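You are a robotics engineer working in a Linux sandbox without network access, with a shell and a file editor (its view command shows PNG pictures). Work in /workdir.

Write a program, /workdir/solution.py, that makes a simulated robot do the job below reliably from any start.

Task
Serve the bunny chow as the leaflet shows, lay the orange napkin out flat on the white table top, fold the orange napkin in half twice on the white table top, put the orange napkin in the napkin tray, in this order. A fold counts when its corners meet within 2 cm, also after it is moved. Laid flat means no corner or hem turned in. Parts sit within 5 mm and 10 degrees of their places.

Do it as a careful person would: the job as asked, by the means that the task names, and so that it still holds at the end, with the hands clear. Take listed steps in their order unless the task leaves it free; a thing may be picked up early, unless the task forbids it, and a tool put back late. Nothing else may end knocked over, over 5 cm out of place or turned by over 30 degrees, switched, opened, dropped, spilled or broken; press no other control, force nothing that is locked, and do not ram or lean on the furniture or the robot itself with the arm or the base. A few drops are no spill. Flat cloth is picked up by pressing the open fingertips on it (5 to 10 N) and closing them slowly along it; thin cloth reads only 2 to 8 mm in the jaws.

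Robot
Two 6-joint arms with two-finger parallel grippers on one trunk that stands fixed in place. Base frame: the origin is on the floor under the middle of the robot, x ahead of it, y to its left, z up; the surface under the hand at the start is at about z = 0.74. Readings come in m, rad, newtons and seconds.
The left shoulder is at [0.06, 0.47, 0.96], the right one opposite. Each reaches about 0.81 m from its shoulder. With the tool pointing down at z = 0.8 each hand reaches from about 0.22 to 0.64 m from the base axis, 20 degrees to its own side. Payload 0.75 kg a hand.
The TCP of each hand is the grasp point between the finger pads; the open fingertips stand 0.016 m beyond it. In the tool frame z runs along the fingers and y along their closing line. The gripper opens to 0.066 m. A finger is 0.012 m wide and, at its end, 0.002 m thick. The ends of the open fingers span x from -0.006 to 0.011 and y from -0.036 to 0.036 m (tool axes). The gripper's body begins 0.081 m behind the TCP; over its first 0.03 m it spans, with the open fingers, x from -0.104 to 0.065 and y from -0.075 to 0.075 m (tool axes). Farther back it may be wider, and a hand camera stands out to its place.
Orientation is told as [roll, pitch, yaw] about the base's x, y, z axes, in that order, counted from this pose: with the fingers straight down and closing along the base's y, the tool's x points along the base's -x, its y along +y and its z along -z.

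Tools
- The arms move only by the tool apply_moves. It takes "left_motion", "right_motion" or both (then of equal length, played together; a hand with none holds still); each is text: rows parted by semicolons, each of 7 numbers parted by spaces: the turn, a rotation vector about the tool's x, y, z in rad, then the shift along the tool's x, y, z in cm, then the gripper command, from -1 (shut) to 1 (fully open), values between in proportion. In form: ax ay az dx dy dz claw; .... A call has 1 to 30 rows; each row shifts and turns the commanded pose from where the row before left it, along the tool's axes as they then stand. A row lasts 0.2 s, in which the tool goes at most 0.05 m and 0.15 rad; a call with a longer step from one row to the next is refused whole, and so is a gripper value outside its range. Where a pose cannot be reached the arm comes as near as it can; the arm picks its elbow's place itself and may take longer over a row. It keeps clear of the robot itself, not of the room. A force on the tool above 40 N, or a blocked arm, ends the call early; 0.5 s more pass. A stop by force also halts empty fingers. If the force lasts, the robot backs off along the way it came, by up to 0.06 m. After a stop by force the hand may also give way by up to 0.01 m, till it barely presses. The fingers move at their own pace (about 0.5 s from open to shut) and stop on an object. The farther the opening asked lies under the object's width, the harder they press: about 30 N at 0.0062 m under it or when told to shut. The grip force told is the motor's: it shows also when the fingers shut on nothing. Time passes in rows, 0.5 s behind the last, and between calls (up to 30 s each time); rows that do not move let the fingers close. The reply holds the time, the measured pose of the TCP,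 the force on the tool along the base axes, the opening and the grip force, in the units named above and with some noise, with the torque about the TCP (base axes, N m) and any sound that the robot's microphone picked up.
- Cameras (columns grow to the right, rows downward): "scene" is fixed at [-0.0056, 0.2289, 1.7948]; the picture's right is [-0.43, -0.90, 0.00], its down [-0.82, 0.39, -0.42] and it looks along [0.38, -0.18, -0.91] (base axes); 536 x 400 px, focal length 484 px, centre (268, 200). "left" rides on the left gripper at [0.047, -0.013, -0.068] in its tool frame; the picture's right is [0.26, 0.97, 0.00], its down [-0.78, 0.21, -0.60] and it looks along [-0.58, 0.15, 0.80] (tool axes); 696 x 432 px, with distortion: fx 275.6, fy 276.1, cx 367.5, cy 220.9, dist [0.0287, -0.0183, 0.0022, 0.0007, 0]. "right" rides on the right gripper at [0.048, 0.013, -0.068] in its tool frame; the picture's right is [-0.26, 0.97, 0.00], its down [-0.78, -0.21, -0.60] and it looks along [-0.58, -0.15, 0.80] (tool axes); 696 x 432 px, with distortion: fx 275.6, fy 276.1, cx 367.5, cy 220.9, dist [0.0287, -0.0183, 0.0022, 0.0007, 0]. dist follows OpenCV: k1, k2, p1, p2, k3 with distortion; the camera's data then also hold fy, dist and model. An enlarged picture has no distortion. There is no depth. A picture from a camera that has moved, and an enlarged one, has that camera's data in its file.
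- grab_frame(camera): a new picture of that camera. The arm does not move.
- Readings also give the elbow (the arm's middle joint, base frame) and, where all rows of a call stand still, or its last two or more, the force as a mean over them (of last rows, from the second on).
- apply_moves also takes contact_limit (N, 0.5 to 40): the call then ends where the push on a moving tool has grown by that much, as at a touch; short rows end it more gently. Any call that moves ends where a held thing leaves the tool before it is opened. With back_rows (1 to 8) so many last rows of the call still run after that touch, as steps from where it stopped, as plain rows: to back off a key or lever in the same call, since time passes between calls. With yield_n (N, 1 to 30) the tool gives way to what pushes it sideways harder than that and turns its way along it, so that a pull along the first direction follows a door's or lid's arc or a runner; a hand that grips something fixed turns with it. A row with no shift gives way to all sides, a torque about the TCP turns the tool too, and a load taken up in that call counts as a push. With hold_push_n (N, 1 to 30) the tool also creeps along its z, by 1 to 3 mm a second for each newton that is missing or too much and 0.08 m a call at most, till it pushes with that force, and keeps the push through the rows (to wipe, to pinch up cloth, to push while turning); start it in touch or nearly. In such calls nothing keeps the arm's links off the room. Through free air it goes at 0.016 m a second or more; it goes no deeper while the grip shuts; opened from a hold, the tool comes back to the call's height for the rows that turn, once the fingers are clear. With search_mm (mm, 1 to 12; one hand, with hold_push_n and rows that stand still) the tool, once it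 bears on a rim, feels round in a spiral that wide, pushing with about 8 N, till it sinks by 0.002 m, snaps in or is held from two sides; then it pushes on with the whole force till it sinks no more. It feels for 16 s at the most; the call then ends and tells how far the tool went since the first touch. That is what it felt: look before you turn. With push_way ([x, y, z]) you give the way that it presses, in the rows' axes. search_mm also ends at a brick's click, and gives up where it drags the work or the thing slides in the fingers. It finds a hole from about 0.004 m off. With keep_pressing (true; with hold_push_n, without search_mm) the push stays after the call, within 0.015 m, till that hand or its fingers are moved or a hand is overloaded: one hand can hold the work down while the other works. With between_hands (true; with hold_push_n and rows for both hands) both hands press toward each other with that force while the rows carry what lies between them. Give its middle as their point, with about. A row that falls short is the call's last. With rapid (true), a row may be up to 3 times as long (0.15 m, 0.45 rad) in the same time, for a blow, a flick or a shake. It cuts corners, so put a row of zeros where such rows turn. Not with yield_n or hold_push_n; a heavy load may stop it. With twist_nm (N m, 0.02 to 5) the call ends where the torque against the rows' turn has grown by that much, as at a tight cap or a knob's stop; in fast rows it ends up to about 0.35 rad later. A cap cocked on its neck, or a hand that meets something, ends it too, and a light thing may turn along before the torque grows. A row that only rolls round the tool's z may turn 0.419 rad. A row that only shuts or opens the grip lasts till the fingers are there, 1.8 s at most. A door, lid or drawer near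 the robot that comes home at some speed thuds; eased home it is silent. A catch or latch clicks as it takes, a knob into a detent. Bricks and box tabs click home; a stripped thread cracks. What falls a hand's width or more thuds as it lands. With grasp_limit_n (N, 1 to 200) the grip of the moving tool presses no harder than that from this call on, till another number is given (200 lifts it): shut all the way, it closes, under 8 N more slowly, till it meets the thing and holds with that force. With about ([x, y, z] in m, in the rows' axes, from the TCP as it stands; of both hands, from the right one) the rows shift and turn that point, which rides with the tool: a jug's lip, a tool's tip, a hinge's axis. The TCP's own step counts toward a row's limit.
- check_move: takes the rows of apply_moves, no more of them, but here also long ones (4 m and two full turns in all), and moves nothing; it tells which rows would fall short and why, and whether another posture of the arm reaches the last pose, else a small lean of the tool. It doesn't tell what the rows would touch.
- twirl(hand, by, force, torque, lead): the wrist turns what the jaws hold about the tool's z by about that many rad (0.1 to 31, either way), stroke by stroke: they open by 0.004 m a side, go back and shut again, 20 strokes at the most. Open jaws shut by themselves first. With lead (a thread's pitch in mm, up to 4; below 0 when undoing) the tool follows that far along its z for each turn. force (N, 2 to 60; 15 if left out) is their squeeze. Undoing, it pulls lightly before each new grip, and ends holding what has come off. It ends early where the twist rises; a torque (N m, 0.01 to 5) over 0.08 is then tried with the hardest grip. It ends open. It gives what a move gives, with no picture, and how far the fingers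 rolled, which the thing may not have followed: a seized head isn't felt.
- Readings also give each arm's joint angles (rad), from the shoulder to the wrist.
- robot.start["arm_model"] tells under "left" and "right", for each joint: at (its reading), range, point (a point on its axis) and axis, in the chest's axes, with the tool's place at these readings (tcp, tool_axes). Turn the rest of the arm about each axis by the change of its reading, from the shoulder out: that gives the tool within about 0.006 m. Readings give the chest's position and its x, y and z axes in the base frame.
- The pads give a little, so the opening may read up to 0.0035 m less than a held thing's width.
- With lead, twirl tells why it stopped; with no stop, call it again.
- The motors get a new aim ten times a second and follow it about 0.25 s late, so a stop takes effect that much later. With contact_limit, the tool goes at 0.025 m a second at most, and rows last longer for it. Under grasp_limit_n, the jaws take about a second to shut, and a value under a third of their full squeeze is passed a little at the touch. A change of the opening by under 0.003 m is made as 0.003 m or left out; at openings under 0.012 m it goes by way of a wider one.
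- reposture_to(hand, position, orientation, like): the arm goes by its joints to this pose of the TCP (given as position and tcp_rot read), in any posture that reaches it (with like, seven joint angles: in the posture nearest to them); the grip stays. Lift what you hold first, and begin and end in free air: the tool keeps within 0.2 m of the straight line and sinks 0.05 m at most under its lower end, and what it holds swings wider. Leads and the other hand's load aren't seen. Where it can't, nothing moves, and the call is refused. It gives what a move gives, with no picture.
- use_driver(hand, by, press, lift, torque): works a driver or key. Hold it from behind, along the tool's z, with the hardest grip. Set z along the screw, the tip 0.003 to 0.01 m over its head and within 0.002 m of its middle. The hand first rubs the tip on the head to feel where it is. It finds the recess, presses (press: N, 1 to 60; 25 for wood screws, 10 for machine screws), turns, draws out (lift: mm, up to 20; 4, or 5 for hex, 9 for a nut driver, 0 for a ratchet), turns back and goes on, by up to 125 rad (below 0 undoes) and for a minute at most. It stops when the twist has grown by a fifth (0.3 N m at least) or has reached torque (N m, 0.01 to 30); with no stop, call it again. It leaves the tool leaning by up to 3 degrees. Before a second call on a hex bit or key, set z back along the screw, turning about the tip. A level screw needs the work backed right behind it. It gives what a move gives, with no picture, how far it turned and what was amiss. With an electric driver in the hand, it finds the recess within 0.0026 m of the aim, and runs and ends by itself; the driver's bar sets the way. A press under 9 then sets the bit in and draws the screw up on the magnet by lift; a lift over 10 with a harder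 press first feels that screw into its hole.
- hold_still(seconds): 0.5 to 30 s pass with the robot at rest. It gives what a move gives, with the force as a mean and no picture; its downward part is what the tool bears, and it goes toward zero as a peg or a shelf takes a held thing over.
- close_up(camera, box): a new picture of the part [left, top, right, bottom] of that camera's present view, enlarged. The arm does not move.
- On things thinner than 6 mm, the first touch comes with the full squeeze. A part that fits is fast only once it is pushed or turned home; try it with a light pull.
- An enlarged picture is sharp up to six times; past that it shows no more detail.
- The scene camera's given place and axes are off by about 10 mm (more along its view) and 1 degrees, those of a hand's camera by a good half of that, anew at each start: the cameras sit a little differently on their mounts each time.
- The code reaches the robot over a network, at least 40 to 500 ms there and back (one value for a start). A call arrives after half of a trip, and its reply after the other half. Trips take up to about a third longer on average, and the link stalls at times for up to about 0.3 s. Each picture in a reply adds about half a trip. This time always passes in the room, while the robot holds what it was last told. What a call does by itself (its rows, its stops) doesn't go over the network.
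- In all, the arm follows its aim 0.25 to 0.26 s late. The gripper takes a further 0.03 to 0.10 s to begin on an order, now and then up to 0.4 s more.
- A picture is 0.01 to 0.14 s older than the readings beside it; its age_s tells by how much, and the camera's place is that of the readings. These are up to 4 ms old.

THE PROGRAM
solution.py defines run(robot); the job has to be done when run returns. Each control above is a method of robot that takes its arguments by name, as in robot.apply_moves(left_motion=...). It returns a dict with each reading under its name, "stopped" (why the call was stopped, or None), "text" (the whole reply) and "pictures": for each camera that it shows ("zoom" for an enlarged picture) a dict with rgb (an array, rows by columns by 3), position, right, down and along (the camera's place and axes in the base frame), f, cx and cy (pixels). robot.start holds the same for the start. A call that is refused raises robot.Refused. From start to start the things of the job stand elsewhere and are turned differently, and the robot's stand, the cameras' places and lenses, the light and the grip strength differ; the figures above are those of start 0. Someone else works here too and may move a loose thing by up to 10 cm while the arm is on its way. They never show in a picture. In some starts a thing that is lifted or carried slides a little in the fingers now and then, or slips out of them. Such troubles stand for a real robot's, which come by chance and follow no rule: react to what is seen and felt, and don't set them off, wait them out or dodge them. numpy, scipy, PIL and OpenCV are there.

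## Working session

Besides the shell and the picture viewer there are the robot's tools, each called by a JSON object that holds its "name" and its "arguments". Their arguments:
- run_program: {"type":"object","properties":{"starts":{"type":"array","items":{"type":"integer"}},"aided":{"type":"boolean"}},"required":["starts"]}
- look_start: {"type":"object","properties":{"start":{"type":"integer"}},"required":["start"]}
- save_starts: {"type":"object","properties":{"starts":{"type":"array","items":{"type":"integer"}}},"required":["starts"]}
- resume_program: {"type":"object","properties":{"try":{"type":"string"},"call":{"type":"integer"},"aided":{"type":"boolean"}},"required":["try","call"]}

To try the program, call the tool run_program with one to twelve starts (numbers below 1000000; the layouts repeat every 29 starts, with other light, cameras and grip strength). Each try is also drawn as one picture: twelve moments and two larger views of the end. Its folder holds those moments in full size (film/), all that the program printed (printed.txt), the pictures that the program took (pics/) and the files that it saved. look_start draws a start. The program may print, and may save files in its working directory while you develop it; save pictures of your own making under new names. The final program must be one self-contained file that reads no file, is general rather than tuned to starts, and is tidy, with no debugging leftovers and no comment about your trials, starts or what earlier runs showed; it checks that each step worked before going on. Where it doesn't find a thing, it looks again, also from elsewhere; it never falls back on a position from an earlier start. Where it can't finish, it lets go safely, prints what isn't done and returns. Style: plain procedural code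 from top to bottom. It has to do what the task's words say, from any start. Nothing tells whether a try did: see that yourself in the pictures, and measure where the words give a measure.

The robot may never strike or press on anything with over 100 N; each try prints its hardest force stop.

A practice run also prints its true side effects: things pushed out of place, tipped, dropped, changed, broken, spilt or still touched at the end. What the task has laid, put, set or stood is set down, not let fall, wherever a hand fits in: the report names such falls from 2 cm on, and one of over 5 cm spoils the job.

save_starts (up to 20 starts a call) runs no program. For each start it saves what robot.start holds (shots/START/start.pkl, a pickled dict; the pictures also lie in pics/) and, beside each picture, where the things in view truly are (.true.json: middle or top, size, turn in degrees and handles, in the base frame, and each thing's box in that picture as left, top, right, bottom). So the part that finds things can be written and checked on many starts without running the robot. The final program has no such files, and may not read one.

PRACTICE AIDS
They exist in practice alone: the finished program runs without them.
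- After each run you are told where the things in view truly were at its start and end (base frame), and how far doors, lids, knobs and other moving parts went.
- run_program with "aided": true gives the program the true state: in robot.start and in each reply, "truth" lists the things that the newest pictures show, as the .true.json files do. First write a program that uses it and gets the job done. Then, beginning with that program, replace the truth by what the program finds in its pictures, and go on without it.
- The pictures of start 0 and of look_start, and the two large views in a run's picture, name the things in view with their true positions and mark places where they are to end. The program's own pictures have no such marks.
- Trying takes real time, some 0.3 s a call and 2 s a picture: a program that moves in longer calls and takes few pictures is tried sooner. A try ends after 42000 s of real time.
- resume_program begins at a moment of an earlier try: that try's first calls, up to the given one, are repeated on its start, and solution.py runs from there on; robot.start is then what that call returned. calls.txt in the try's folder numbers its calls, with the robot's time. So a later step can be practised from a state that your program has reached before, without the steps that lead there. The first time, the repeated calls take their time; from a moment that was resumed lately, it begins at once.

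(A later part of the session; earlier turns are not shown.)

```bash
cd /workdir && cat src/p8_fold.py src/p9_run.py
```

```text
# ---------------------------------------------------------------- folding

# The napkin is pinched along its middle and lifted, so that its halves hang together; then it is laid down, crease first.
# The way down: how far the fingertips have gone on, their height, and the hand's tilt.
LAYING = np.array([(0.0, 0.162, 0.15), (0.015, 0.135, 0.2), (0.06, 0.115, 0.3), (0.11, 0.075, 0.45), (0.15, 0.03, 0.6), (0.18, 0.012, 0.65)])
ENTERING = np.array([(-0.15, 0.175, 0.1), (-0.09, 0.145, 0.2), (-0.03, 0.11, 0.3), (0.025, 0.07, 0.45), (0.05, 0.04, 0.55), (0.06, 0.022, 0.6)])
LEAVING = np.array([(0.016, 0.02, -0.08), (0.018, 0.06, -0.35)])
TRAY_LEVEL = 0.011
V = dict(pinch1=(0.046, 7.0, 0.013, 0.005), pinch2=(0.052, 8.0, 0.014, 0.003), lean2=0.15, tilt2=0.48, regrip=(0.034, 0.3, 0.012))


def tipped(pose, forward, angle):
    """This pose, with the hand leaning over in this direction."""
    angles = Rotation.from_matrix(spin(angle * np.r_[-forward[1], forward[0], 0.0]) @ attitude(pose) @ DOWN).as_euler("xyz")
    return np.r_[pose[:3], pose[3:] + wrap(angles - pose[3:])]


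def route_of(grip, forward, steps):
    """The poses of a hand that goes from this grip through these steps of [ahead, height, tilt]."""
    return np.array([tipped(grip + np.r_[ahead * forward, height, 0, 0, 0], forward, tilt) for ahead, height, tilt in steps])


def route_cost(hand, route, skip=()):
    return awkwardness(hand, np.array(route), np.full(len(route), 0.024), ["heap", *skip]).sum()


def ease_off(hands, height):
    """Raise the pressing fingertips by this much, in small steps."""
    floors = {hand: where(hand)[2] for hand in hands}
    creep({hand: raised(where(hand), height) for hand in hands})
    for _ in range(6):
        low = [hand for hand in hands if where(hand)[2] < floors[hand] + height - 0.001]
        if not low:
            break
        glide({hand: raised(ARM[hand]["goal"], 0.003) for hand in low}, pace=0.002, fine=True)
    print('   lift', [round((where(h)[2] - floors[h]) * 1e3) for h in hands], _, end='')  #D


def pinch_ridge(poses, opening, force, loose, lift):
    """Gather a ridge under the pressing fingertips, then ease off and take hold of it.  True if all hands hold it."""
    glide({hand: raised(pose, 0.04) for hand, pose in poses.items()}, pace=0.015, opening=opening, grasp_limit_n=200)
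    lower(poses, [0.022, 0.01, 0.003])
    press(poses, force, 0.012)
    print('   touch', *[(str(((where(h) - poses[h]) * 1e3).round()[:3].astype(int)) + ' %.0fN %.0f' % (push_felt(h), gap(h) * 1e3)) for h in poses], end='')  #D
    t0 = JOB['reply']['time']  #D
    set_opening(poses, loose, int((opening - loose) / 0.006) + 1)
    print(' %.1fs' % (JOB['reply']['time'] - t0), [gap(h) for h in poses], end='')  #D
    stack('   gathered')  #D
    ease_off(poses, lift)
    return shut(poses)


def shut(hands):
    t0 = JOB['reply']['time']  #D
    set_opening(hands, 0.0)
    print(' %.1fs' % (JOB['reply']['time'] - t0), 'gap', [(gap(h), round(JOB['reply'][h + '_grasp_force'])) for h in hands], end='')  #D
    return holds(hands)


def lay_down(routes, forward):
    """Draw the hanging napkin down along these routes, let go of its crease and slip the fingers off it."""
    glide({hand: route[:2] for hand, route in routes.items()}, pace=0.015)
    stack('   hang'); snap('hang', at=np.mean([where(h)[:3] for h in routes], 0) - [0, 0, .07], rad=.2)  #D
    glide({hand: route[2:4] for hand, route in routes.items()}, pace=0.015)
    glide({hand: route[4:] for hand, route in routes.items()}, pace=0.012)
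    stack('   low %s %s' % ([round((where(h)[2] - TABLE) * 1e3) for h in routes], [gap(h) for h in routes]))  #D
    set_opening(routes, 0.02, 2)
    glide({hand: route_of(route[-1], forward, LEAVING) for hand, route in routes.items()}, pace=0.012)
    for hand in routes:
        renew_aim(hand)
    stack('   off')  #D
    JOB["cloth"] = np.mean([route[-1, :2] for route in routes.values()], 0) - 0.055 * forward + circle(0.1)


def fold(corners, layers):
    """Both hands take the middles of the napkin's sides, lift it, and lay it down towards the robot."""
    ends = np.array([corners[[1, 0], :2], corners[[2, 3], :2]])
    points = {hand: laid([length(far - near) / 2, -SIDE[hand] * 0.018], np.r_[near, heading(far - near)]) for hand, (near, far) in zip(HANDS, ends)}
    span, yaw = length(points["left"] - points["right"]), heading((ends[:, 1] - ends[:, 0]).sum(0))
    side, lean, tilt = (1, -0.15, 1.0) if layers == 1 else (-1, V['lean2'], V['tilt2'])
    grips, routes, hang = {}, {}, np.array([np.clip(JOB["spot"][0] + 0.15, 0.515, 0.53), np.clip(corners[:, 1].mean(), -0.02, JOB["spot"][1])])
    for hand in HANDS:
        across = -side * SIDE[hand] * np.pi / 2
        grips[hand] = unwound(hand, [*points[hand], TABLE, 0.0, lean, yaw + across])
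        over = unwound(hand, [*(hang + [0.0, SIDE[hand] * span / 2]), TABLE, 0.0, lean, across])
        routes[hand] = np.vstack([raised(grips[hand], LAYING[0, 1]), route_of(over, way(np.pi), LAYING * [1, 1, tilt])])
    stack('FOLD %d %s' % (layers, -way(yaw).round(2)), -way(yaw))  #D
    print('   cost', [round(route_cost(h, [grips[h], *routes[h]])) for h in routes], *[g.round(2) for g in grips.values()])  #D
    hover(grips)
    held = pinch_ridge(grips, *V['pinch%d' % layers])
    stack('   pinched')  #D
    if not held:
        smooth_down(grips)
        return False
    lay_down(routes, way(np.pi))
    return True


def turn_strip():
    """Turn the once folded napkin a quarter round on the table, its crease to the left, with a fingertip of each hand."""
    start, end = cloth_box(), np.r_[JOB["spot"][0], min(JOB["spot"][1], 0.0), -np.pi / 2]
    places = np.linspace(start, end, 7)
    slide([{hand: cloth_pose(hand, laid([0.0, SIDE[hand] * 0.12], place), 0.0, place[2] + np.pi / 2)[0] for hand in HANDS} for place in places])
    JOB["cloth"] = end[:2] + circle(0.1)


def lies_in_layers(layers):
    """Look at the napkin.  Gives its corners if it lies as a clean rectangle of so many layers, else None."""
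    views = see_napkin()
    if views is None:
        return None
    corners = spread_corners(views)
    sides = np.sort(length(corners[:, :2] - np.roll(corners[:, :2], 1, 0)))
    excess = sides - NAPKIN / np.repeat([min(layers, 2), max(layers / 2, 1)], 2)
    nap('L%d share %.3f %s %s' % (layers, cloth_share(), corners[:, 3].round(2), (excess * 1e3).round())); topmap('L%d' % layers, views, cloth_box()[:2], marks=corners[:, :2])  #D
    return corners if excess.min() > -0.03 and excess.max() < 0.016 and 0.88 < layers * cloth_share() < 1.08 else None


def plan_carry(corners):
    """The grip on the middle of the last crease, the route from there into the tray, and the way in."""
    outward = unit((corners[[1, 2]] - corners[[0, 3]])[:, :2].sum(0))
    opening, tilt, inset = V['regrip']
    point, plans = corners[:, :2].mean(0) + (0.0735 - inset) * outward, []
    for across, entry in combinations([-np.pi / 2, np.pi / 2], PLACE["tray"][2] + np.arange(4) * np.pi / 2):
        grip, swing = unwound("left", [*point, TABLE, 0.0, 0.0, heading(outward) + across]), wrap(entry - heading(outward))
        route = route_of(np.r_[PLACE["tray"][:2], grip[2:5], grip[5] + swing], way(entry), ENTERING)
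        route = np.vstack([route_of(grip, outward, [(0.0, 0.18, 0.1)]), route])
        grip = raised(tipped(grip, outward, tilt), opening / 2 * tilt)
        wound = np.abs(route[:, 5] - bearing("left", route)).max() > 2.8
        plans.append((route_cost("left", [grip, *route], ["tray"]) + 100 * wound + 20 * length(route[1, :2] - point), grip, route, way(entry)))
    print('   carry costs', [round(p[0]) for p in plans], PLACE['tray'])  #D
    return min(plans, key=lambda plan: plan[0])[1:]


def see_in_tray():
    """Look into the tray.  Gives the outline of the napkin there, or None."""
    views = [look_at("left", PLACE["tray"][:2] + [ahead, 0.0], 0.33) for ahead in (0.02, -0.06)]
    measure(views[1], "tray", 0.0)
    points = at_height(grid(PLACE["tray"][:2] - 0.18, PLACE["tray"][:2] + 0.18, 0.002), TABLE + TRAY_LEVEL)
    JOB["cloth"] = largest_piece(np.nan_to_num(from_above(views, [likeness(view, "cloth on wood") for view in views], points)) > 0.5, points)
    topmap('tray', views, PLACE['tray'], .16, marks=[] if JOB['cloth'] is None else JOB['cloth'][::15]); rel('TRAY')  #D
    return JOB["cloth"]


def square_in_tray():
    """Slide the napkin under two fingertips until it lies within the tray's rim.  True once it is seen to."""
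    for tries_left in (3, 2, 1, 0):
        if see_in_tray() is None:
            return False
        box, reach = cloth_box(), np.abs(own_frame(PLACE["tray"], JOB["cloth"])).max()
        print('   in tray', own_frame(PLACE['tray'], box[:2]).round(3), np.degrees(wrap(PLACE["tray"][2] - box[2], np.pi / 2)).round(), reach.round(3))  #D
        if reach < 0.092 or not tries_left:
            return reach < 0.1
        start = np.r_[at_height(box, TABLE + TRAY_LEVEL), 0.0, 0.0, 0.0]
        end = np.r_[at_height(PLACE["tray"], TABLE + TRAY_LEVEL), 0.0, 0.0, wrap(PLACE["tray"][2] - box[2], np.pi / 2)]
        slide([{"left": pose} for pose in np.linspace(start, end, 3)], OPENING)


def put_in_tray():
    """Take the folded napkin by its last crease, which keeps its layers together, and draw it into the tray."""
    hand = "left"
    measure(look_at(hand, PLACE["tray"], 0.3), "tray", 0.14)
    corners = lies_in_layers(4)
    if corners is None:
        return False
    grip, route, entry = plan_carry(corners)
    hover({hand: grip})
    glide({hand: raised(grip, 0.04)}, pace=0.015, opening=V['regrip'][0])
    lower({hand: grip}, [0.022, 0.01, 0.003])
    press([hand], 3.0, 0.006)
    stack('   astride'); snap('astride', 'left')  #D
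    set_opening([hand], 0.013, 4)
    if not shut([hand]):
        smooth_down({hand: grip})
        return False
    stack('   gripped'); snap('gripped', 'left')  #D
    lay_down({hand: route}, entry)
    return square_in_tray()


# ---------------------------------------------------------------- the job

NAPKIN_STEPS = ("napkin laid flat", "first fold", "second fold", "napkin in the tray")


def serve_all():
    """Look over the table and put the parts on the board in the leaflet's order.  True if all sit there."""
    views = survey(0.0) or survey(0.03) or survey(-0.04)
    if not views:
        return False
    find_things(views[:6])
    JOB["home"] = PLACE["board"].copy()
    draw_out_board()
    for name in SEATS:
        JOB['tag'] = name  #D
        if not serve(name):
            return False
        JOB["done"].append(name)
    checkpoint('served')  #D
    return True


def fold_twice():
    """Spread the napkin and fold it twice.  Gives the direction of the last fold, or None."""
    JOB["done"] = list(SEATS)
    corners = lay_flat()
    if corners is None:
        return None
    JOB["done"].append("napkin laid flat")
    JOB['Q'] = corners; checkpoint('flat')  #D
    return fold_flat(corners)


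def fold_flat(corners):
    if not fold(corners, 1) or lies_in_layers(2) is None:
        return False
    JOB["done"].append("first fold")
    checkpoint('f1')  #D
    turn_strip()
    corners = lies_in_layers(2)
    JOB['Q'] = corners; checkpoint('turned')  #D
    return corners is not None and fold(corners, 2)


def do_napkin():
    JOB["spot"] = napkin_spot()
    print('NAPKIN spot', JOB['spot'], JOB['edge'], PLACE.get('leaflet'), PLACE['tray'])  #D
    make_room()
    checkpoint('room')  #D
    if not fold_twice():
        return
    JOB["done"].append("second fold")
    checkpoint('f2')  #D
    if put_in_tray():
        JOB["done"].append("napkin in the tray")
    checkpoint('tray')  #D
    if slide_board(JOB["home"]):
        JOB["done"].append("board back in its place")


def run(robot):
    begin(robot)
    for hand in HANDS:
        renew_aim(hand)
    if serve_all():
        do_napkin()
    for hand in HANDS:
        park(hand)
    missing = [step for step in (*SEATS, *NAPKIN_STEPS, "board back in its place") if step not in JOB["done"]]
    if missing:
        print("Not done:", ", ".join(missing))
```

```bash
cd /workdir && sed -n 75,215p src/p2_sight.py
```

```text
    mix = np.array([[0, 1, 0], [1, -1, 0], [0, 1, -1]], np.float32)
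    offset, mounted = ARM[hand]["mount"]
    axes = camera_axes(picture) @ mounted.T
    return place_view(dict(hand=hand, rgb=rgb, inside=inside, focal=focal, centre=centre, gap=gap(hand), white=white,
                           tone=cv2.transform(level, mix), hue=cv2.transform(np.log(level + 0.045), mix),
                           joints=inverse(hand, picture["position"] - axes @ offset, axes)))


def look(hand):
    """A picture taken once the hand has come to rest."""
    tcp, axes = read_tool(hand, JOB["reply"])
    last = tcp + axes @ ARM[hand]["mount"][0]
    for _ in range(4):
        picture = JOB["robot"].grab_frame(camera=hand)["pictures"][hand]
        moved, last = length(last - picture["position"]), np.array(picture["position"])
        if moved < 0.0007:
            break
    return make_view(hand, picture)


def shown(view, points):
    """The share of these points that lie in the free part of the picture."""
    return float(sample(view["free"].astype(np.float32), project(view, points)[None], 0.0).mean())


def between(value, low, high, soft):
    return np.clip(np.minimum(value - low, high - value) / soft + 0.5, 0, 1)


def likeness(view, stuff):
    """From 0 to 1: how much each pixel looks like this stuff; NaN where the fingers are."""
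    light, red, yellow = np.moveaxis(view["hue"], -1, 0)
    if stuff == "table":
        like = between(np.hypot(red, yellow), -1, 0.055, 0.04) * between(light, -0.9, 9, 0.3)
    elif stuff == "dark wood":
        like = between(red, 0.07, 0.36, 0.06) * between(yellow - red, -0.25, 0.03, 0.06) * between(light, -9, -0.35, 0.2)
    elif stuff == "pale wood":
        like = between(red, 0.09, 0.29, 0.05) * between(yellow - red, 0.07, 0.33, 0.06) * between(light, -1.1, 9, 0.2)
    elif stuff == "bread":
        like = between(red, 0.012, 0.1, 0.025) * between(yellow, 0.075, 0.25, 0.04) * between(light, -0.7, 9, 0.2)
    elif stuff == "orange":
        like = between(red, 0.28, 9, 0.1) * between(yellow, 0.3, 9, 0.1) * between(light, -1.3, 9, 0.2)
    elif stuff == "cloth":
        near = cv2.dilate(((red > 0.33) & (yellow > 0.2) & (light > -1.9)).astype(np.uint8), np.ones((15, 15), np.uint8))
        like = near * between(red, 0.12, 9, 0.1) * between(yellow, 0.06, 9, 0.04)
    elif stuff == "cloth on wood":
        like = cv2.morphologyEx(between(red, 0.39, 9, 0.08), cv2.MORPH_CLOSE, np.ones((17, 17), np.uint8))
    elif stuff == "chutney":
        like = between(red, 0.15, 9, 0.1) * between(red - yellow, 0.1, 9, 0.1) * between(light, -9, -0.9, 0.3)
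    else:
        like = between(red, -0.09, -0.008, 0.016) * between(yellow, 0.04, 0.2, 0.03) * between(light, -0.7, 9, 0.2)
    return np.where(view["free"], like, np.nan).astype(np.float32)


def grid(low, high, step):
    """Points of a level grid: rows run along x, columns along y."""
    return np.stack(np.meshgrid(*(np.arange(a, b, step) for a, b in zip(low, high)), indexing="ij"), -1)


def from_above(views, images, points):
    """The mean of what the pictures show at these points; NaN where none shows them."""
    total = weight = 0.0
    for view, image in zip(views, images):
        seen = sample(image, project(view, points))
        steep = (unit(view["eye"] - points)[..., 2] ** 4) * ~np.isnan(seen) * ~behind_leaflet(view["eye"], points)
        total, weight = total + np.nan_to_num(seen) * steep, weight + steep
    return np.where(weight > 0.02, total / np.maximum(weight, 1e-9), np.nan).astype(np.float32)


# ---------------------------------------------------------------- the things' shapes

def rounded(half_x, half_y, radius, centre=(0.0, 0.0)):
    """A rectangle with round corners, anticlockwise; a circle where all three sizes agree."""
    angles = (np.arange(4)[:, None] + np.linspace(0, 1, 11)) * np.pi / 2
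    corners = np.array([[1, 1], [-1, 1], [-1, -1], [1, -1]]) * [half_x - radius, half_y - radius]
    points = (corners[:, None] + radius * way(angles)).reshape(-1, 2) + centre
    return points[length(points - np.roll(points, 1, 0)) > 1e-6]


def circle(radius, centre=(0.0, 0.0)):
    return rounded(radius, radius, radius, centre)


def edge_points(loop, contrast, step):
    """Rows of [point, direction, contrast] along a closed anticlockwise loop in space.
    The contrast weighs how brightness, redness and yellowness differ inside from outside; NaN is any way."""
    ends = np.vstack([loop, loop[:1]])
    run = np.r_[0, np.cumsum(length(np.diff(ends, axis=0)))]
    along = np.arange(step / 2, run[-1], step)
    piece = np.searchsorted(run, along) - 1
    direction = unit(ends[piece + 1] - ends[piece])
    points = ends[piece] + direction * (along - run[piece])[:, None]
    return np.c_[points, direction, np.tile(contrast, (len(along), 1))]


def as_seen(eye, points, z=0.0):
    """Where these points appear on the level z."""
    return eye[:2] + (points[:, :2] - eye[:2]) * ((eye[2] - z) / np.maximum(eye[2] - points[:, 2:3], 1e-3))


def silhouette(eye, *rings):
    """The outline of the convex body spanned by these (loop, height) rings."""
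    points = np.vstack([at_height(loop, z) for loop, z in rings])
    return points[cv2.convexHull(as_seen(eye, points).astype(np.float32), returnPoints=False)[:, 0]]


def depth_in(loop, points):
    """How far these level points lie inside a loop; below 0 outside."""
    loop = (np.asarray(loop)[:, :2] * 1000).astype(np.float32)
    return np.array([cv2.pointPolygonTest(loop, (1000.0 * x, 1000.0 * y), True) for x, y in points]) / 1000


BOARD_TOP = 0.016
SPOON_SLOT = np.array([(-0.0177, -0.063), (0.0515, -0.063), (0.0515, -0.0726), (0.097, -0.0726),
                       (0.097, -0.0394), (0.0515, -0.0394), (0.0515, -0.049), (-0.0177, -0.049)])
# The leaflet's steps in their order: each part's place on the board and the height of its underside.
SEATS = {"loaf": (-0.064, 0.0, 0.009), "plug": (-0.064, 0.0, 0.06), "chutney": (0.076, 0.05, 0.009),
         "carrot": (0.012, 0.05, 0.009), "raita": (0.044, -0.004, 0.009), "spoon": (0.0397, -0.056, 0.009)}
DISHES = ("chutney", "carrot", "raita")
# Half length, half width, corner radius and height.
SIZE = {"board": (0.112, 0.083, 0.01, BOARD_TOP), "tray": (0.1025, 0.1025, 0.012, 0.028),
        "loaf": (0.029, 0.038, 0.004, 0.06), "plug": (0.02, 0.028, 0.005, 0.024),
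        "spoon": (0.0555, 0.015, 0.012, 0.012), "heap": (0.07, 0.07, 0.07, 0.06),
        **{dish: (0.0222, 0.0222, 0.0222, 0.032) for dish in DISHES}}
FOOTPRINT = {name: rounded(*size[:3]) for name, size in SIZE.items()}
PERIOD = {"board": np.pi, "tray": np.pi / 2, "loaf": np.pi, "plug": np.pi, "spoon": 2 * np.pi}
CAVITY = rounded(0.022, 0.03, 0.0001)
HANDLE = np.array([(-0.0555, -1.0), (-0.02, -1.0), (0.018, -0.8), (0.018, 0.8), (-0.02, 1.0), (-0.0555, 1.0)])
BOWL = circle(1.0) * [0.0205, 0.015]
# Convex bodies, each as (loop, height) rings.
BODIES = {"board": [[(FOOTPRINT["board"], 0.0), (FOOTPRINT["board"], BOARD_TOP)]],
          "tray": [[(FOOTPRINT["tray"] * 0.976, 0.001), (FOOTPRINT["tray"], 0.026)]],
          "loaf": [[(FOOTPRINT["loaf"], 0.0), (FOOTPRINT["loaf"], 0.06)]],
          "plug": [[(rounded(0.02 - inset, 0.028 - inset, 0.005 - inset), z)
                    for inset, z in ((0.002, 0.001), (0.0, 0.005), (0.0, 0.019), (0.002, 0.023))]],
          "spoon": [[(HANDLE * [1, 0.0058 * np.sin(a)], 0.006 - 0.0058 * np.cos(a)) for a in np.arange(1, 6) * np.pi / 6],
                    [(BOWL * 0.75 + [0.035, 0], 0.001), (BOWL + [0.035, 0], 0.009)]],
          **{dish: [[(circle(0.019), 0.0), (FOOTPRINT[dish], 0.031)]] for dish in DISHES}}
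ANY_WAY = (np.nan,) * 3
FILLING = {"chutney": (-2.5, 3, 0), "carrot": (-1, 5, 0), "raita": (2, -4, 6)}
```

```bash
cd /workdir && cat src/p4_room.py src/p6_board.py; cat ex.py; cat dev_hooks.py; cat e38.py; cat e45.py
```

```text
# ---------------------------------------------------------------- keeping clear

# The hand's body as boxes of (x from, x to, half y, back from, back to), counted from the fingertips.
HAND_BOXES = ((-0.04, 0.028, 0.078, 0.088, 0.122), (0.028, 0.062, 0.024, 0.085, 0.11),
              (-0.12, -0.04, 0.027, 0.11, 0.155), (-0.043, 0.025, 0.04, 0.13, 0.21))
DECK_FRONT, DECK_TOP = 0.165, 0.89


def hand_points(opening):
    """Points on the hand's surface in the tool's axes, the fingers' ends left out."""
    points = [(x, sign * (opening / 2 + y), -back) for back in (0.008, 0.018, 0.03, 0.045, 0.06, 0.075)
              for x in (-0.005 - 0.4 * back, 0.0, 0.005 + 0.26 * back)
              for y in (0.09 * back, 0.002 + min(0.42 * back, 0.028)) for sign in (-1, 1)]
    for low, high, half, *backs in HAND_BOXES:
        points += [(x, y, -back) for x in np.linspace(low, high, 3) for y in np.linspace(-half, half, 2 + int(half / 0.015))
                   for back in backs]
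    return np.array(points)


def clearance(poses, points, skip=()):
    """For each pose, how near these points of the hand come to anything."""
    points = poses[..., None, :3] + points @ np.swapaxes(attitude(poses), -1, -2)
    gaps = [points[..., 2] - TABLE + 0.012, np.maximum(points[..., 0] - DECK_FRONT + 0.01, points[..., 2] - DECK_TOP)]
    gaps += [np.maximum(*distance_to(name, points)) for name in PLACE if name in SIZE and name not in skip]
    if "leaflet" in PLACE:
        aside = np.abs(own_frame(PLACE["leaflet"], points)[..., 1]) - LEAFLET_HALF
        gaps.append(np.max([0.9 * before_leaflet(points), aside, points[..., 2] - TABLE - LEAFLET_HEIGHT], 0) - 0.004)
    return np.min(gaps, 0).min(-1)


def unwound(hand, poses):
    """These poses, with each yaw on the turn that the wrist can take."""
    poses, outward = np.array(poses, float), bearing(hand, poses)
    poses[..., 5] = outward + wrap(poses[..., 5] - outward)
    return poses


def strain(hand, poses):
    """0 where the arm is at ease, rising to 1 near its limits and to 100 beyond them."""
    q = joints_for(hand, poses)
    room = np.minimum(q - JOINT_LOW, JOINT_HIGH - q).min(-1)
    return np.where(reachable(hand, poses), np.maximum(np.clip(1 - room / 0.2, 0, 1), np.clip(2 - q[..., 2] / 0.4, 0, 1)), 100.0)


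def backed(poses, by):
    """These poses, drawn back along the fingers."""
    poses = np.array(poses, float)
    poses[..., :3] -= by * attitude(poses)[..., 2]
    return poses


def combinations(*choices):
    return np.stack(np.meshgrid(*choices, indexing="ij"), -1).reshape(-1, len(choices))


def travel(hand, goal, opening=None, load=None, skip=(), pace=0.03):
    """Go to a pose over whatever lies between; load holds points of what the hand carries."""
    start = ARM[hand]["goal"]
    points = np.vstack([hand_points(OPENING if load is None else gap(hand)), [[0, 0, 0]] if load is None else load])
    best = (-1.0, None)
    for height, pull in combinations(max(start[2], goal[2]) + np.arange(0, 0.15, 0.015), [0.0, 0.1]):
        first, last = np.r_[start[:2], height, start[3:]], np.r_[goal[:2], height, goal[3:]]
        middle = (first + last) / 2
        middle[0] = max(middle[0] - pull, min(middle[0], 0.32))
        room = clearance(np.vstack([np.linspace(first, middle, 12)[1:], np.linspace(middle, last, 12)[:-1]]), points, skip).min()
        if room > best[0] + 0.003:
            best = (room, [first, middle, last, goal] if pull else [first, last, goal])
        if room > 0.028:
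            break
    return glide({hand: best[1]}, pace, opening)


def park(hand):
    if length(ARM[hand]["goal"] - rest_pose(hand)) > 0.01:
        travel(hand, rest_pose(hand))


def view_pose(hand, target, distance, yaw=None):
    """A clear pose from which the hand's camera looks down on this point as steeply as it can."""
    target = at_height(target, TABLE)
    yaw = bearing(hand, target) / 2 if yaw is None else yaw
    angles = combinations([-0.3, 0.0, 0.3], np.arange(-0.7, 0.55, 0.1), yaw + np.arange(-1.2, 1.3, 0.3))
    poses = unwound(hand, aim_camera(hand, target, distance, angles))
    eyes, _ = camera_at(hand, poses[:, :3], attitude(poses), ARM[hand]["fault"])
    cost = (length(unit(eyes - target)[:, :2]) * 3 + np.abs(angles[:, 0]) + np.abs(angles[:, 2] - yaw) * 0.4 + strain(hand, poses)
            + 50 * (clearance(poses, hand_points(OPENING)) < 0.035) + 50 * (poses[:, 2] < TABLE + 0.09))
    return poses[cost.argmin()]


def nearer_hand(point):
    return "left" if point[1] > 0.05 else "right"


def look_at(hand, target, distance, **carrying):
    park(other(hand))
    travel(hand, view_pose(hand, target, distance), **(carrying or {"opening": OPENING}))
    return look(hand)


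# ---------------------------------------------------------------- touching down

def push_felt(hand):
    return JOB["reply"][hand + "_wrist_force"][2] - ARM[hand]["idle"]


def lower(poses, heights):
    """Come down to these poses through these heights, noting at the first what force is felt in free air."""
    for step, height in enumerate(heights):
        creep({hand: raised(pose, height) for hand, pose in poses.items()}, pace=0.012)
        if not step:
            for hand in poses:
                ARM[hand]["idle"] = JOB["reply"][hand + "_wrist_force"][2]


def press(hands, force, deepest=0.004):
    """Lean the shoulders on until the hands push down with this force, or have sunk that far below their goals."""
    for _ in range(8):
        weak = [hand for hand in hands if push_felt(hand) < force - 1 and where(hand)[2] > ARM[hand]["goal"][2] - deepest]
        if not weak:
            return
        for hand in weak:
            ARM[hand]["lead"][1] += np.clip((force - push_felt(hand)) / 700, 0.002, 0.012)
        play({hand: [np.r_[ARM[hand]["goal"], ARM[hand]["opening"]]] * 2 for hand in weak})


# ---------------------------------------------------------------- making room for the napkin

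NAPKIN = 0.298


def napkin_spot():
    """The middle of the place where the napkin is to be spread: before the leaflet, beside the tray."""
    farthest = PLACE["leaflet"][0] if "leaflet" in PLACE else JOB["edge"] + 0.41
    x = min(max(JOB["edge"] + 0.185, 0.42), farthest - 0.185)
    return np.array([max(x, 0.365), min(0.03, outline("tray")[:, 1].min() - 0.19)])


def see_board():
    """Measure the board, looking farther around where it has been moved."""
    hand = nearer_hand(PLACE["board"])
    for distance, reach in ((0.3, 0.04), (0.36, 0.14)):
        view = look_at(hand, PLACE["board"], distance)
        if measure(view, "board", 0.0) or measure(view, "board", reach):
            return True
    return False


def push_poses(hand, sign):
    """Leaning poses with both fingertips at the side of the board from which it is pushed to the left (1) or right (-1)."""
    yaw = PLACE["board"][2]
    push = sign * np.pi / 2 + wrap(yaw - sign * np.pi / 2, np.pi / 2)
    touch = PLACE["board"][:2] - SIZE["board"][int(abs(np.cos(push - yaw)) < 0.7)] * way(push)
    return unwound(hand, [[*touch, TABLE + 0.007, 0.0, -lean * np.cos(flip), push + flip]
                          for lean in np.arange(0.2, 1.05, 0.1) for flip in (0.0, np.pi)])


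def slide_board(target):
    """Push the board, with what is on it, sideways to this point.  True once it is seen there."""
    for _ in range(8):
        if not see_board():
            return False
        ahead, aside = np.clip(target[:2] - PLACE["board"][:2], -0.06, 0.06)
        print('   slide', PLACE['board'], target)  #D
        if abs(aside) < 0.012:
            return True
        sign, plans = np.sign(aside), []
        before = np.array([0, -0.014 * sign, 0, 0, 0, 0])
        after = np.array([np.clip(ahead, -0.2 * abs(aside), 0.2 * abs(aside)), aside, 0, 0, 0, 0])
        for hand in HANDS:
            poses = push_poses(hand, sign)
            cost = (awkwardness(hand, poses, np.full(len(poses), OPENING), ["board", "heap"]) + np.abs(poses[:, 4])
                    + strain(hand, poses + before) + strain(hand, poses + after))
            plans.append((cost.min(), hand, cost.argmin()))
        cost, hand, choice = min(plans)
        if cost > 100:
            return False
        planned = push_poses(hand, sign)[choice]
        print('   push', hand, planned, cost)  #D
        park(other(hand))
        travel(hand, raised(planned + before, 0.06), OPENING)
        measure(look(hand), "board", 0.14)
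        pose = push_poses(hand, sign)[choice]
        if length(pose[:2] - planned[:2]) < 0.015:
            lower({hand: pose + before}, [0.03, 0.012, 0.0])
            creep({hand: pose + after}, pace=0.005)
            creep({hand: raised(pose + after + before, 0.008)})
            glide({hand: raised(pose + after + before, 0.07)}, pace=0.012, fine=True)
            renew_aim(hand)
            settle("board", PLACE["board"] + after[:3])
    return False


def make_room():
    """Push the board to the right until the napkin has room beside it."""
    excess = outline("board")[:, 1].max() - (JOB["spot"][1] - 0.195)
    return excess < 0.012 or slide_board(PLACE["board"][:2] - [0, excess])
def resume(robot, base, tag):
    restore(robot, base + '_' + _os.getcwd().split('_')[-1], tag); _DEV['n'] = 0
def nap(tag=''):
    n = truth('orange napkin'); C = np.array(n['own_corners'])
    print(tag, ' '.join('%d,%d,%d' % (c[0] * 1e3, c[1] * 1e3, round(c[2] * 1e3 - 740)) for c in C), 'open', n['lies_open'], 'top', round(n['top_z'] * 1e3 - 740), 'd01,12,23,30,02,13', [int(round(1000*np.linalg.norm(C[a] - C[b]))) for a,b in ((0,1),(1,2),(2,3),(3,0),(0,2),(1,3))]); return C
def top(name='top'):
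    vs=see_napkin();nap(name);Q=spread_corners(vs);topmap(name,vs,cloth_box()[:2],marks=Q[:,:2]);print('   Q',Q[:,3].round(2),(length(Q[:,:2]-np.roll(Q[:,:2],1,0))*1e3).round(),'area %.3f'%(cv2.contourArea((JOB['cloth']*1e3).astype(np.float32))/298**2));return vs,Q
def RUN(): return int(_os.getcwd().split('/')[-1][:3])
def rel(tag=''):
    n=truth('orange napkin');C=np.array(n['own_corners']);D=length(C[:,None]-C[None])
    u=unit(C[:,:2].mean(0)-np.array(n['centre'][:2]));a=heading(u)+np.pi/4;R=(C-C[3]);R[:,:2]=np.c_[R[:,:2]@way(a),R[:,:2]@way(a+np.pi/2)]
    print(tag,'max %d'%round(D.max()*1e3),'rel',' '.join('%d,%d,%d'%tuple(np.round(r*1e3)) for r in R[:3]),'c3',(C[3]*1e3-[0,0,740]).round(),'open',n['lies_open'],'top',round(n['top_z']*1e3-740))
def meet(tag,fw=None):
    """each lifted corner less the corner that it is to meet: ahead, to the left, up"""
    n=truth('orange napkin');C=np.array(n['own_corners'])
    if fw is not None:
        o=np.argsort(C[:,:2]@fw);lf=np.array([-fw[1],fw[0]]);P=[(i,[j for j in o[2:] if (i-j)%2][0] if length(C[o[0]]-C[o[1]])<.1 else min(o[2:],key=lambda j:abs((C[j]-C[i])[:2]@lf))) for i in sorted(o[:2],key=lambda i:-C[i,1] if length(C[o[0]]-C[o[1]])>.1 else C[i,2])]
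        _DEV['meet']=(fw,lf,P);nap(tag);return
    fw,lf,P=_DEV['meet']
    print(tag,' '.join('%d>%d: %d,%d,%d'%(i,j,round((C[i]-C[j])[:2]@fw*1e3),round((C[i]-C[j])[:2]@lf*1e3),round((C[i]-C[j])[2]*1e3)) for i,j in P),'open',n['lies_open'],'top',round(n['top_z']*1e3-740))
def stack(tag, d=None):
    """corners less the lowest one: along d, to the left, up"""
    n=truth('orange napkin');C=np.array(n['own_corners'])
    if d is not None:
        a=C[:,:2]@d;o=np.argsort(-a);lf=np.array([-d[1],d[0]])
        if min(length(C[i]-C[j]) for i in range(4) for j in range(i))>.15:
            o=sorted(o[:2],key=lambda i:-C[i,:2]@lf);P=[(min((j for j in range(4) if j not in o),key=lambda j:abs((C[j]-C[i])[:2]@lf)),i) for i in o]
        else:
            tb=max(o[:2],key=lambda i:i in _DEV['tops']);lb=o[0]+o[1]-tb;ta=[i for i in _DEV['tops'] if i!=tb][0];la=6-tb-lb-ta;P=[(lb,tb),(la,tb),(ta,tb)]
        if len(P)==2: _DEV['tops']=[p[0] for p in P]
        _DEV['stack']=(d,lf,P)
    d,lf,P=_DEV['stack'];D=length(C[:,None]-C[None])
    print(tag,' '.join('%d>%d: %d,%d,%d'%(i,j,round((C[i]-C[j])[:2]@d*1e3),round((C[i]-C[j])[:2]@lf*1e3),round((C[i]-C[j])[2]*1e3)) for i,j in P),'| z',round(C[P[0][1],2]*1e3-740),'top',round(n['top_z']*1e3-740),'max %d'%round(D.max()*1e3) if len(P)==3 else '')
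def side(tag,target,yaw,hand='left',r=0.05,dist=.075):
    travel(hand,unwound(hand,np.r_[target[:2]-dist*way(yaw),.80,0,-.65,yaw]),OPENING)
    v=look(hand);u=project(v,np.array([target]))[0];s=r*276/length(v['eye']-target)
    p=JOB['robot'].close_up(camera=hand,box=[int(max(0,u[0]-s*1.6)),int(max(0,u[1]-s)),int(min(696,u[0]+s*1.6)),int(min(432,u[1]+s))])['pictures']['zoom']
    _DEV['n']+=1;cv2.imwrite('x%02d_%s.png'%(_DEV['n'],tag),p['rgb'][...,::-1])
def lax():
    _lil=globals()['lies_in_layers']
    def lies(layers):
        global spread_corners
        sc=spread_corners;got=[]
        def keep(v): got.append(sc(v));return got[-1]
        spread_corners=keep
        try: r=_lil(layers)
        finally: spread_corners=sc
        if r is None: print('   CHECK',layers,'BAD')
        return got[-1] if got else None
    globals()['lies_in_layers']=lies
def zoom(tag,hand='right',r=.035):
    v=look(hand);t=where(hand)[:3]+[0,0,.006];u=project(v,np.array([t]))[0];s=r*276/length(v['eye']-t)
    p=JOB['robot'].close_up(camera=hand,box=[int(max(0,u[0]-s*1.3)),int(max(0,u[1]-s)),int(min(696,u[0]+s*1.3)),int(min(432,u[1]+s))])['pictures']['zoom']
    _DEV['n']+=1;cv2.imwrite('x%02d_%s.png'%(_DEV['n'],tag),p['rgb'][...,::-1])


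# ---- development hooks
import pickle as _pk, time as _time, copy as _copy, os as _os
np.set_printoptions(precision=4, suppress=True, linewidth=170)
_LOG = []
_DEV = dict(calls=0, n=0, truth={})
_mv = make_view
def make_view(hand, picture):
    v = _mv(hand, picture)
    _LOG.append(dict(hand=hand, picture=picture, reply={k: x for k, x in JOB['reply'].items() if k != 'pictures'}, arm=_copy.deepcopy(ARM), place=_copy.deepcopy(PLACE), level=dict(LEVEL), tag=JOB.get('tag'), truth=_copy.deepcopy(_DEV['truth']), call=_DEV['calls']))
    v['n'] = len(_LOG) - 1
    return v
class _Proxy:
    def __init__(s, r):
        s.r = r; s.start = r.start; s.Refused = r.Refused; s.note(r.start)
    def note(s, reply):
        for t in reply.get('truth', []): _DEV['truth'][t['name']] = t
    def __getattr__(s, k):
        f = getattr(s.r, k)
        def g(**a):
            r = f(**a); _DEV['calls'] += 1; s.note(r)
            if k == 'apply_moves' and (r['stopped'] or any(' hand' in q for q in r)): print('   [%d] stop:' % _DEV['calls'], (r['stopped'] or '')[11:70], [(q[:5], r[q][7:80]) for q in r if ' hand out' in q])
            return r
        return g
_begin = begin
def begin(robot):
    _begin(_Proxy(robot))
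def truth(name):
    for k, t in _DEV['truth'].items():
        if name in k and 'centre' in t: return t
def checkpoint(tag):
    print('checkpoint', tag, 'call', _DEV['calls'], 'time', JOB['reply']['time'])
    _pk.dump(dict(arm=ARM, place=PLACE, level=LEVEL, dev=_DEV, job={k: v for k, v in JOB.items() if k != 'robot'}), open('ck_%s.pkl' % tag, 'wb'))
def restore(robot, run, tag):
    d = _pk.load(open('/workdir/runs/%s/ck_%s.pkl' % (run, tag), 'rb'))
    ARM.update(d['arm']); [a.setdefault('trail', TRAIL.copy()) for a in ARM.values()]; PLACE.update(d['place']); LEVEL.update(d.get('level', {})); JOB.update(d['job']); _DEV.update(d['dev']); JOB['robot'] = _Proxy(robot)
def dump():
    _pk.dump(dict(log=_LOG, jl=_JL, arm=ARM, place=PLACE, start=JOB['robot'].start, job={k: v for k, v in JOB.items() if k not in ('robot', 'reply')}), open('log.pkl', 'wb'))
def st(tag='', hands=HANDS):
    r = JOB['reply']
    print(tag, 't', r['time'], *['%s %s F%s gap %.4f g%.0f' % (h[0], where(h).round(4), r[h + '_wrist_force'], gap(h), r[h + '_grasp_force']) for h in hands])
def snap(name, cam='scene', at=None, rad=0.3):
    r = JOB['robot']
    if cam == 'scene' and at is not None:
        if 'scene' not in _DEV: _DEV['scene'] = {k: v for k, v in r.grab_frame(camera='scene')['pictures']['scene'].items() if k != 'rgb'}
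        p = _DEV['scene']; l = (np.asarray(at) - p['position']) @ camera_axes(p); u, v = l[:2] / l[2] * p['f'] + [p['cx'], p['cy']]; s = rad * p['f'] / l[2]
        p = r.close_up(camera='scene', box=[int(max(0, u - s * 1.34)), int(max(0, v - s)), int(min(536, u + s * 1.34)), int(min(400, v + s))])['pictures']['zoom']
    elif cam == 'scene': p = r.grab_frame(camera=cam)['pictures'][cam]
    else: p = r.grab_frame(camera=cam)['pictures'][cam]; make_view(cam, p)
    _DEV['n'] += 1
    cv2.imwrite('x%02d_%s.png' % (_DEV['n'], name), p['rgb'][..., ::-1])
def nap(tag=''):
    n = truth('orange napkin'); C = np.array(n['own_corners'])
    print(tag, 'nap', n['own_corners'], n['lies_open'], n['top_z'], np.round([np.linalg.norm(C[a] - C[(a + 1) % 4]) for a in range(4)], 3), {k: v for k, v in n.items() if k not in ('own_corners', 'lies_open', 'top_z', 'box', 'name', 'corners', 'centre')}); return C
def topmap(name, views, c, rad=.22, marks=()):
    pts = at_height(grid(np.asarray(c[:2]) - rad, np.asarray(c[:2]) + rad, rad / 320), TABLE)
    im = np.dstack([from_above(views, [np.where(v['free'], v['rgb'][..., k] / v['white'][k] * 200, np.nan).astype(np.float32) for v in views], pts) for k in (2, 1, 0)])
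    im = np.ascontiguousarray(np.clip(np.nan_to_num(im), 0, 255).astype(np.uint8)[::-1, ::-1])
    px = lambda p: (int((c[1] + rad - p[1]) * 320 / rad), int((c[0] + rad - p[0]) * 320 / rad))
    for x in np.arange(0, .9, .1):
        for y in np.arange(-.7, .8, .1): cv2.drawMarker(im, px((x, y)), (255, 0, 0), 0, 7)
    cv2.putText(im, '%.2f %.2f' % tuple(c[:2]), (500, 630), 0, .6, (255, 0, 0), 2)
    t = truth('orange napkin')
    for i, p in enumerate(t['own_corners'] if t else []): cv2.circle(im, px(p), 3, (0, 255, 0), -1); cv2.putText(im, str(i), px(p), 0, .6, (0, 160, 0), 2)
    for p in marks: cv2.circle(im, px(p), 5, (255, 0, 255), 1)
    _DEV['n'] += 1; cv2.imwrite('x%02d_%s.png' % (_DEV['n'], name), im)
_NM={'loaf':'curry','plug':'plug','spoon':'spoon','chutney':'chutney','carrot':'carrot','raita':'raita'}
def seat_truth(n):
    b,t=truth('board'),truth(_NM[n]);B=np.r_[b['centre'][:2],np.radians(b['yaw'])]
    print('   TRUE',n,((own_frame(B,np.array(t['centre']))-SEATS[n][:2])*1e3).round(1),'yaw',round(np.degrees(wrap(np.radians(t['yaw'])-B[2],PERIOD.get(n,1e-9)))),'tilt',t['tilt'],t['foot_top_z'])
_JL = []
_play0 = play
def play(paths, **o):
    q0 = {h: (inverse(h, *ARM[h]['aim']), read_joints(h)) for h in paths}
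    cm = {h: joints_for(h, np.asarray(p)[:, :6]) + ARM[h]['lead'] for h, p in paths.items()}
    r = _play0(paths, **o)
    for h in paths: _JL.append(dict(hand=h, c0=q0[h][0], q0=q0[h][1], cmd=cm[h], q=read_joints(h), ok=r, o=o, call=_DEV['calls'], tag=JOB.get('tag'), F=JOB['reply'][h + '_wrist_force'], gap=gap(h)))
    return r
import builtins as _b
def say(*a): _b.print(*a); print(*a)
def print(*a, **k):
    with open('dev.txt', 'a') as f: _b.print(*a, **k, file=f)
def aim_truth(view, name, hold):
    t = truth(_NM[name]); tip, tool = view['tool']; mid = tip + tool @ (hold[0] + hold[1] @ [0, 0, SIZE[name][3] / 2])
    base = truth('curry') if name == 'plug' else truth('board'); est = PLACE['loaf' if name == 'plug' else 'board']
    if t and base: print('   EST-TRUE held', ((mid - t['centre']) * 1e3).round(1), 'base', ((est[:2] - base['centre'][:2]) * 1e3).round(1), 'yaw %.0f' % np.degrees(where(view['hand'])[5]))
_lil=lies_in_layers
def lies_in_layers(layers):
    global spread_corners
    sc=spread_corners;got=[]
    def keep(v): got.append(sc(v));return got[-1]
    spread_corners=keep
    try: r=_lil(layers)
    finally: spread_corners=sc
    print('   CHECK',layers,'ok' if r is not None else 'BAD')
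    if layers==4: rel('F2')
    return got[-1] if got else None
_lay=lay_flat
def lay_flat():
    r=_lay()
    if r is None:
        print('LAY FAILED');checkpoint('layfail');v=see_napkin()
        if v and cloth_share()>.88: return spread_corners(v)
    return r
_tighten=tighten
def tighten(c):
    checkpoint('pull%d'%_DEV['calls']);_tighten(c)
_run=run
def run(robot):
    try: _run(robot)
    finally:
        print('END',JOB['done'],JOB['reply']['time'])
        for n in JOB['done'][:6]: seat_truth(n)
        dump()
def run(robot):
    resume(robot,'122','turned');lax()
    h='right';Q=JOB['Q'];R=JOB['robot']
    def st(tag,t0): print('   ',tag,'%.1fs'%(JOB['reply']['time']-t0),'gap',gap(h),'g',JOB['reply'][h+'_grasp_force'],'F %.1f'%push_felt(h),'z %.1f'%((where(h)[2]-TABLE)*1e3),JOB['reply']['stopped'])
    def poll(n,t0):
        for i in range(n):
            r=R.grab_frame(camera='right')
            if 'right_finger_gap' in r: print('      poll %.1f'%(r['time']-t0),r['right_finger_gap'],r['right_grasp_force'])
    try:
      for k,(x,y) in enumerate([(.32,-.03),(.52,-.02),(.42,-.03),(.32,.03),(.5,.03),(.42,.03),(.36,0.),(.47,0.)]):
        g={h:unwound(h,[x,y,TABLE,0,-.35,np.pi/2])};op=.046
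        if not k: hover(g)
        glide({h:raised(g[h],.04)},pace=.02,opening=op,grasp_limit_n=200);lower(g,[.022,.01,.003]);press(g,8,.02);t0=JOB['reply']['time']
        G=ARM[h]['goal'];wig=lambda os:{h:[np.r_[raised(G,.0001*(i+1)),o] for i,o in enumerate(os)]}
        print('trial',k)
        if k in (0,1,2,3,6): set_opening(g,.013,6);st('loose',t0);t0=JOB['reply']['time']
        if k==0: play(wig([0.]))
        if k==1: play(wig([.009,.005,0,0,0]))
        if k==2: set_opening(g,.002)
        if k==3: set_opening(g,0,grasp_limit_n=20)
        if k==4: play(wig([*np.linspace(.04,0,9),0,0]))
        if k==5: set_opening(g,0,9,hold_push_n=7)
        if k==6: play({h:[np.r_[raised(G,z),0.] for z in (.001,.002,.004,.008,.012)]})
        if k==7: set_opening(g,0)
        st('shut',t0);poll(2,t0);JOB['reply']=R.hold_still(seconds=.5);st('later',t0)
        glide({h:raised(where(h),.012)},pace=.008);st('up',t0);set_opening(g,.046,3);lift_off(g,.03)
    finally: dump()
```

```bash
cd /workdir && ls; cat stripes.py; echo ------; cat e44.py; echo -----; cat e43.py; cat show.sh; sed -n 1,60p src/p5_serve.py | grep -n "def " ; grep -n "^def " src/p5_serve.py src/p3_survey.py; ls runs | tail -15
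```

```text
D0.pkl
D15.pkl
D17.pkl
D8.pkl
__pycache__
bak1
build.sh
cal.py
cams4.pkl
costs.py
dev_hooks.py
dv.py
e1.py
e10.py
e11.py
e12.py
e13.py
e14.py
e15.py
e16.py
e17.py
e18.py
e19.py
e2.py
e20.py
e21.py
e22.py
e23.py
e24.py
e25.py
e26.py
e27.py
e28.py
e29.py
e3.py
e30.py
e31.py
e32.py
e33.py
e34.py
e35.py
e36.py
e37.py
e38.py
e39.py
e4.py
e40.py
e41.py
e42.py
e43.py
e44.py
e45.py
e5.py
e6.py
e7.py
e8.py
e9.py
ex.py
ex_cloth.py
lay.py
lib.py
lv.py
m.sh
mg.py
mont.py
mt.py
off.py
pics
runs
shots
show.sh
sm.py
solution.py
src
src_bak_0100
src_bak_1850
src_bak_2140
src_bak_2320
src_old_1206
start0
stops.py
stripes.py
t1.py
t10.py
t11.py
t12.py
t13.py
t14.py
t15.py
t16.py
t17.py
t18.py
t19.py
t2.py
t20.py
t21.py
t22.py
t23.py
t24.py
t25.py
t26.py
t27.py
t28.py
t3.py
t30.py
t31.py
t32.py
t33.py
t34.py
t4.py
t4b.py
t5.py
t56.py
t6.py
t7.py
t8.py
t9.py
undef.py
v
xl.py
import pickle,sys,cv2,numpy as np
from lib import *
import lib
ims=[]
for s in (30,35,37,41):
    d=pickle.load(open('runs/126_start%d/log.pkl'%s,'rb'))
    ck=[l for l in open('runs/126_start%d/dev.txt'%s) if l.startswith('checkpoint flat')][0];c=int(ck.split()[3])
    e=[e for e in d['log'] if e['call']<=c][-1]
    ARM.update(e['arm']);PLACE.update(e['place']);JOB['reply']=e['reply'];v=make_view(e['hand'],e['picture'])
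    C=np.array([t for k,t in e['truth'].items() if 'orange' in k][0]['own_corners'])
    u=np.linspace(-.05,1.05,441)[:,None,None];w=u.reshape(1,-1,1)
    P=(1-u)*((1-w)*C[0]+w*C[3])+u*((1-w)*C[1]+w*C[2])
    im=np.dstack([from_above([v],[(v['rgb'][...,k]/v['white'][k]*200).astype(np.float32)],P) for k in (2,1,0)])
    ims.append(np.clip(np.nan_to_num(im),0,255).astype(np.uint8))
    for ax in (0,1):
        p=np.nanmedian(im[40:-40,:,0] if ax==0 else im[:,40:-40,0].T,0);p=cv2.GaussianBlur(p[None],(0,0),2)[0]
        print(s,ax,[round((i-20)/400,3) for i in range(24,417) if p[i]==p[max(0,i-15):i+15].max()])
cv2.imwrite('v/a.png',np.hstack(ims))
------
def run(robot):
    resume(robot,'122','turned');lax()
    V['pinch2']=[(.064,8,.014,.002),(.064,13,.014,.002),(.056,13,.012,.001)][(RUN()-123)%3];print(V)
    try: fold(JOB['Q'],2);rel('F2');checkpoint('f2');lies_in_layers(4)
    finally: dump()
-----
def run(robot):
    resume(robot,'111','flat');lax()
    try:
        if fold_flat(JOB['Q']):
            rel('F2');checkpoint('f2');put_in_tray()
    finally: dump()
#!/bin/bash
# show.sh N: dev.txt of the newest N runs, and a montage with one row for each
cd /workdir; R=$(ls -d runs/* | tail -$1); for r in $R; do echo "== $r"; cat $r/dev.txt | cut -c1-${4:-230}; done
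python3 - "${2:-330}" "${3:-x*}" $R <<'P'
import sys,cv2,numpy as np,glob
H=int(sys.argv[1]);rows=[]
for r in sys.argv[3:]:
    ims=[]
    for f in sorted(glob.glob(r+'/'+sys.argv[2]+'.png')):
        i=cv2.imread(f);i=cv2.resize(i,(int(H*i.shape[1]/i.shape[0]),H),interpolation=cv2.INTER_AREA);cv2.putText(i,r.split('start')[1]+':'+f.split('/')[-1][1:-4],(2,14),0,.5,(0,120,0),2);ims.append(i)
    rows+=ims
L=[[]]
for i in rows:
    if sum(k.shape[1] for k in L[-1])+i.shape[1]>2000: L.append([])
    L[-1].append(i)
L=[np.hstack(l) for l in L];W=max(r.shape[1] for r in L)
cv2.imwrite('v/a.png',np.vstack([np.pad(r,((0,0),(0,W-r.shape[1]),(0,0))) for r in L]))
P
5:def largest_piece(mask, points):
14:def find_cloth(views, low, high, step=0.003):
24:def find_table_edge(views):
31:def find_things(views):
51:def look_for(name):
src/p5_serve.py:5:def largest_piece(mask, points):
src/p5_serve.py:14:def find_cloth(views, low, high, step=0.003):
src/p5_serve.py:24:def find_table_edge(views):
src/p5_serve.py:31:def find_things(views):
src/p5_serve.py:51:def look_for(name):
src/p5_serve.py:76:def seat_of(name):
src/p5_serve.py:83:def grasps_of(name):
src/p5_serve.py:97:def wide_enough(width):
src/p5_serve.py:101:def holding_poses(hand, grasps, places, level):
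src/p5_serve.py:107:def awkwardness(hand, poses, openings, skip):
src/p5_serve.py:118:def seat_choices(name):
src/p5_serve.py:124:def seat_costs(hand, name, grasps):
src/p5_serve.py:134:def lean_costs(hand, grasps):
src/p5_serve.py:138:def pick_choices(hand, name):
src/p5_serve.py:148:def plan_part(name):
src/p5_serve.py:158:def plan_relay(name):
src/p5_serve.py:183:def plan_step(name):
src/p5_serve.py:197:def draw_out_board():
src/p5_serve.py:224:def let_go(hand, width):
src/p5_serve.py:242:def pick_up(name, hand, grasp):
src/p5_serve.py:276:def pose_for(hand, hold, place, level, roll=0.0):
src/p5_serve.py:283:def see_held(view, name, hold, width):
src/p5_serve.py:297:def held_body(view, name, hold):
src/p5_serve.py:302:def load_of(name, hold):
src/p5_serve.py:308:def has_lost(hand, name, grasp):
src/p5_serve.py:320:def wiggle(hand):
src/p5_serve.py:328:def see_board_past(hand, name, hold):
src/p5_serve.py:339:def aim_at_seat(name, hand, grasp, hold):
src/p5_serve.py:365:def went_in(name, hand, grasp, hold, pose):
src/p5_serve.py:384:def put_in_seat(name, hand, grasp, hold):
src/p5_serve.py:403:def put_aside(name, hand, grasp, hold, place):
src/p5_serve.py:413:def misfit(hand, name):
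src/p5_serve.py:435:def serve(name):
src/p3_survey.py:9:def finger_edges():
src/p3_survey.py:19:def sighting(view, name, fit, floor):
src/p3_survey.py:26:def sight_fingers(hand, views):
src/p3_survey.py:42:def calibrate(sightings):
src/p3_survey.py:75:def sight_things(view):
src/p3_survey.py:89:def aim_camera(hand, target, distance, angles):
src/p3_survey.py:99:def calibration_poses(hand, name, count):
src/p3_survey.py:113:def overview_poses(hand, shift):
src/p3_survey.py:119:def overview(hands, shift):
src/p3_survey.py:128:def find_board_and_tray(views):
src/p3_survey.py:139:def survey(shift):
126_start35
126_start36
126_start37
126_start38
126_start39
126_start40
126_start41
127_start14
128_start14
129_start14
130_start14
131_start14
132_start14
133_start14
134_start14
```

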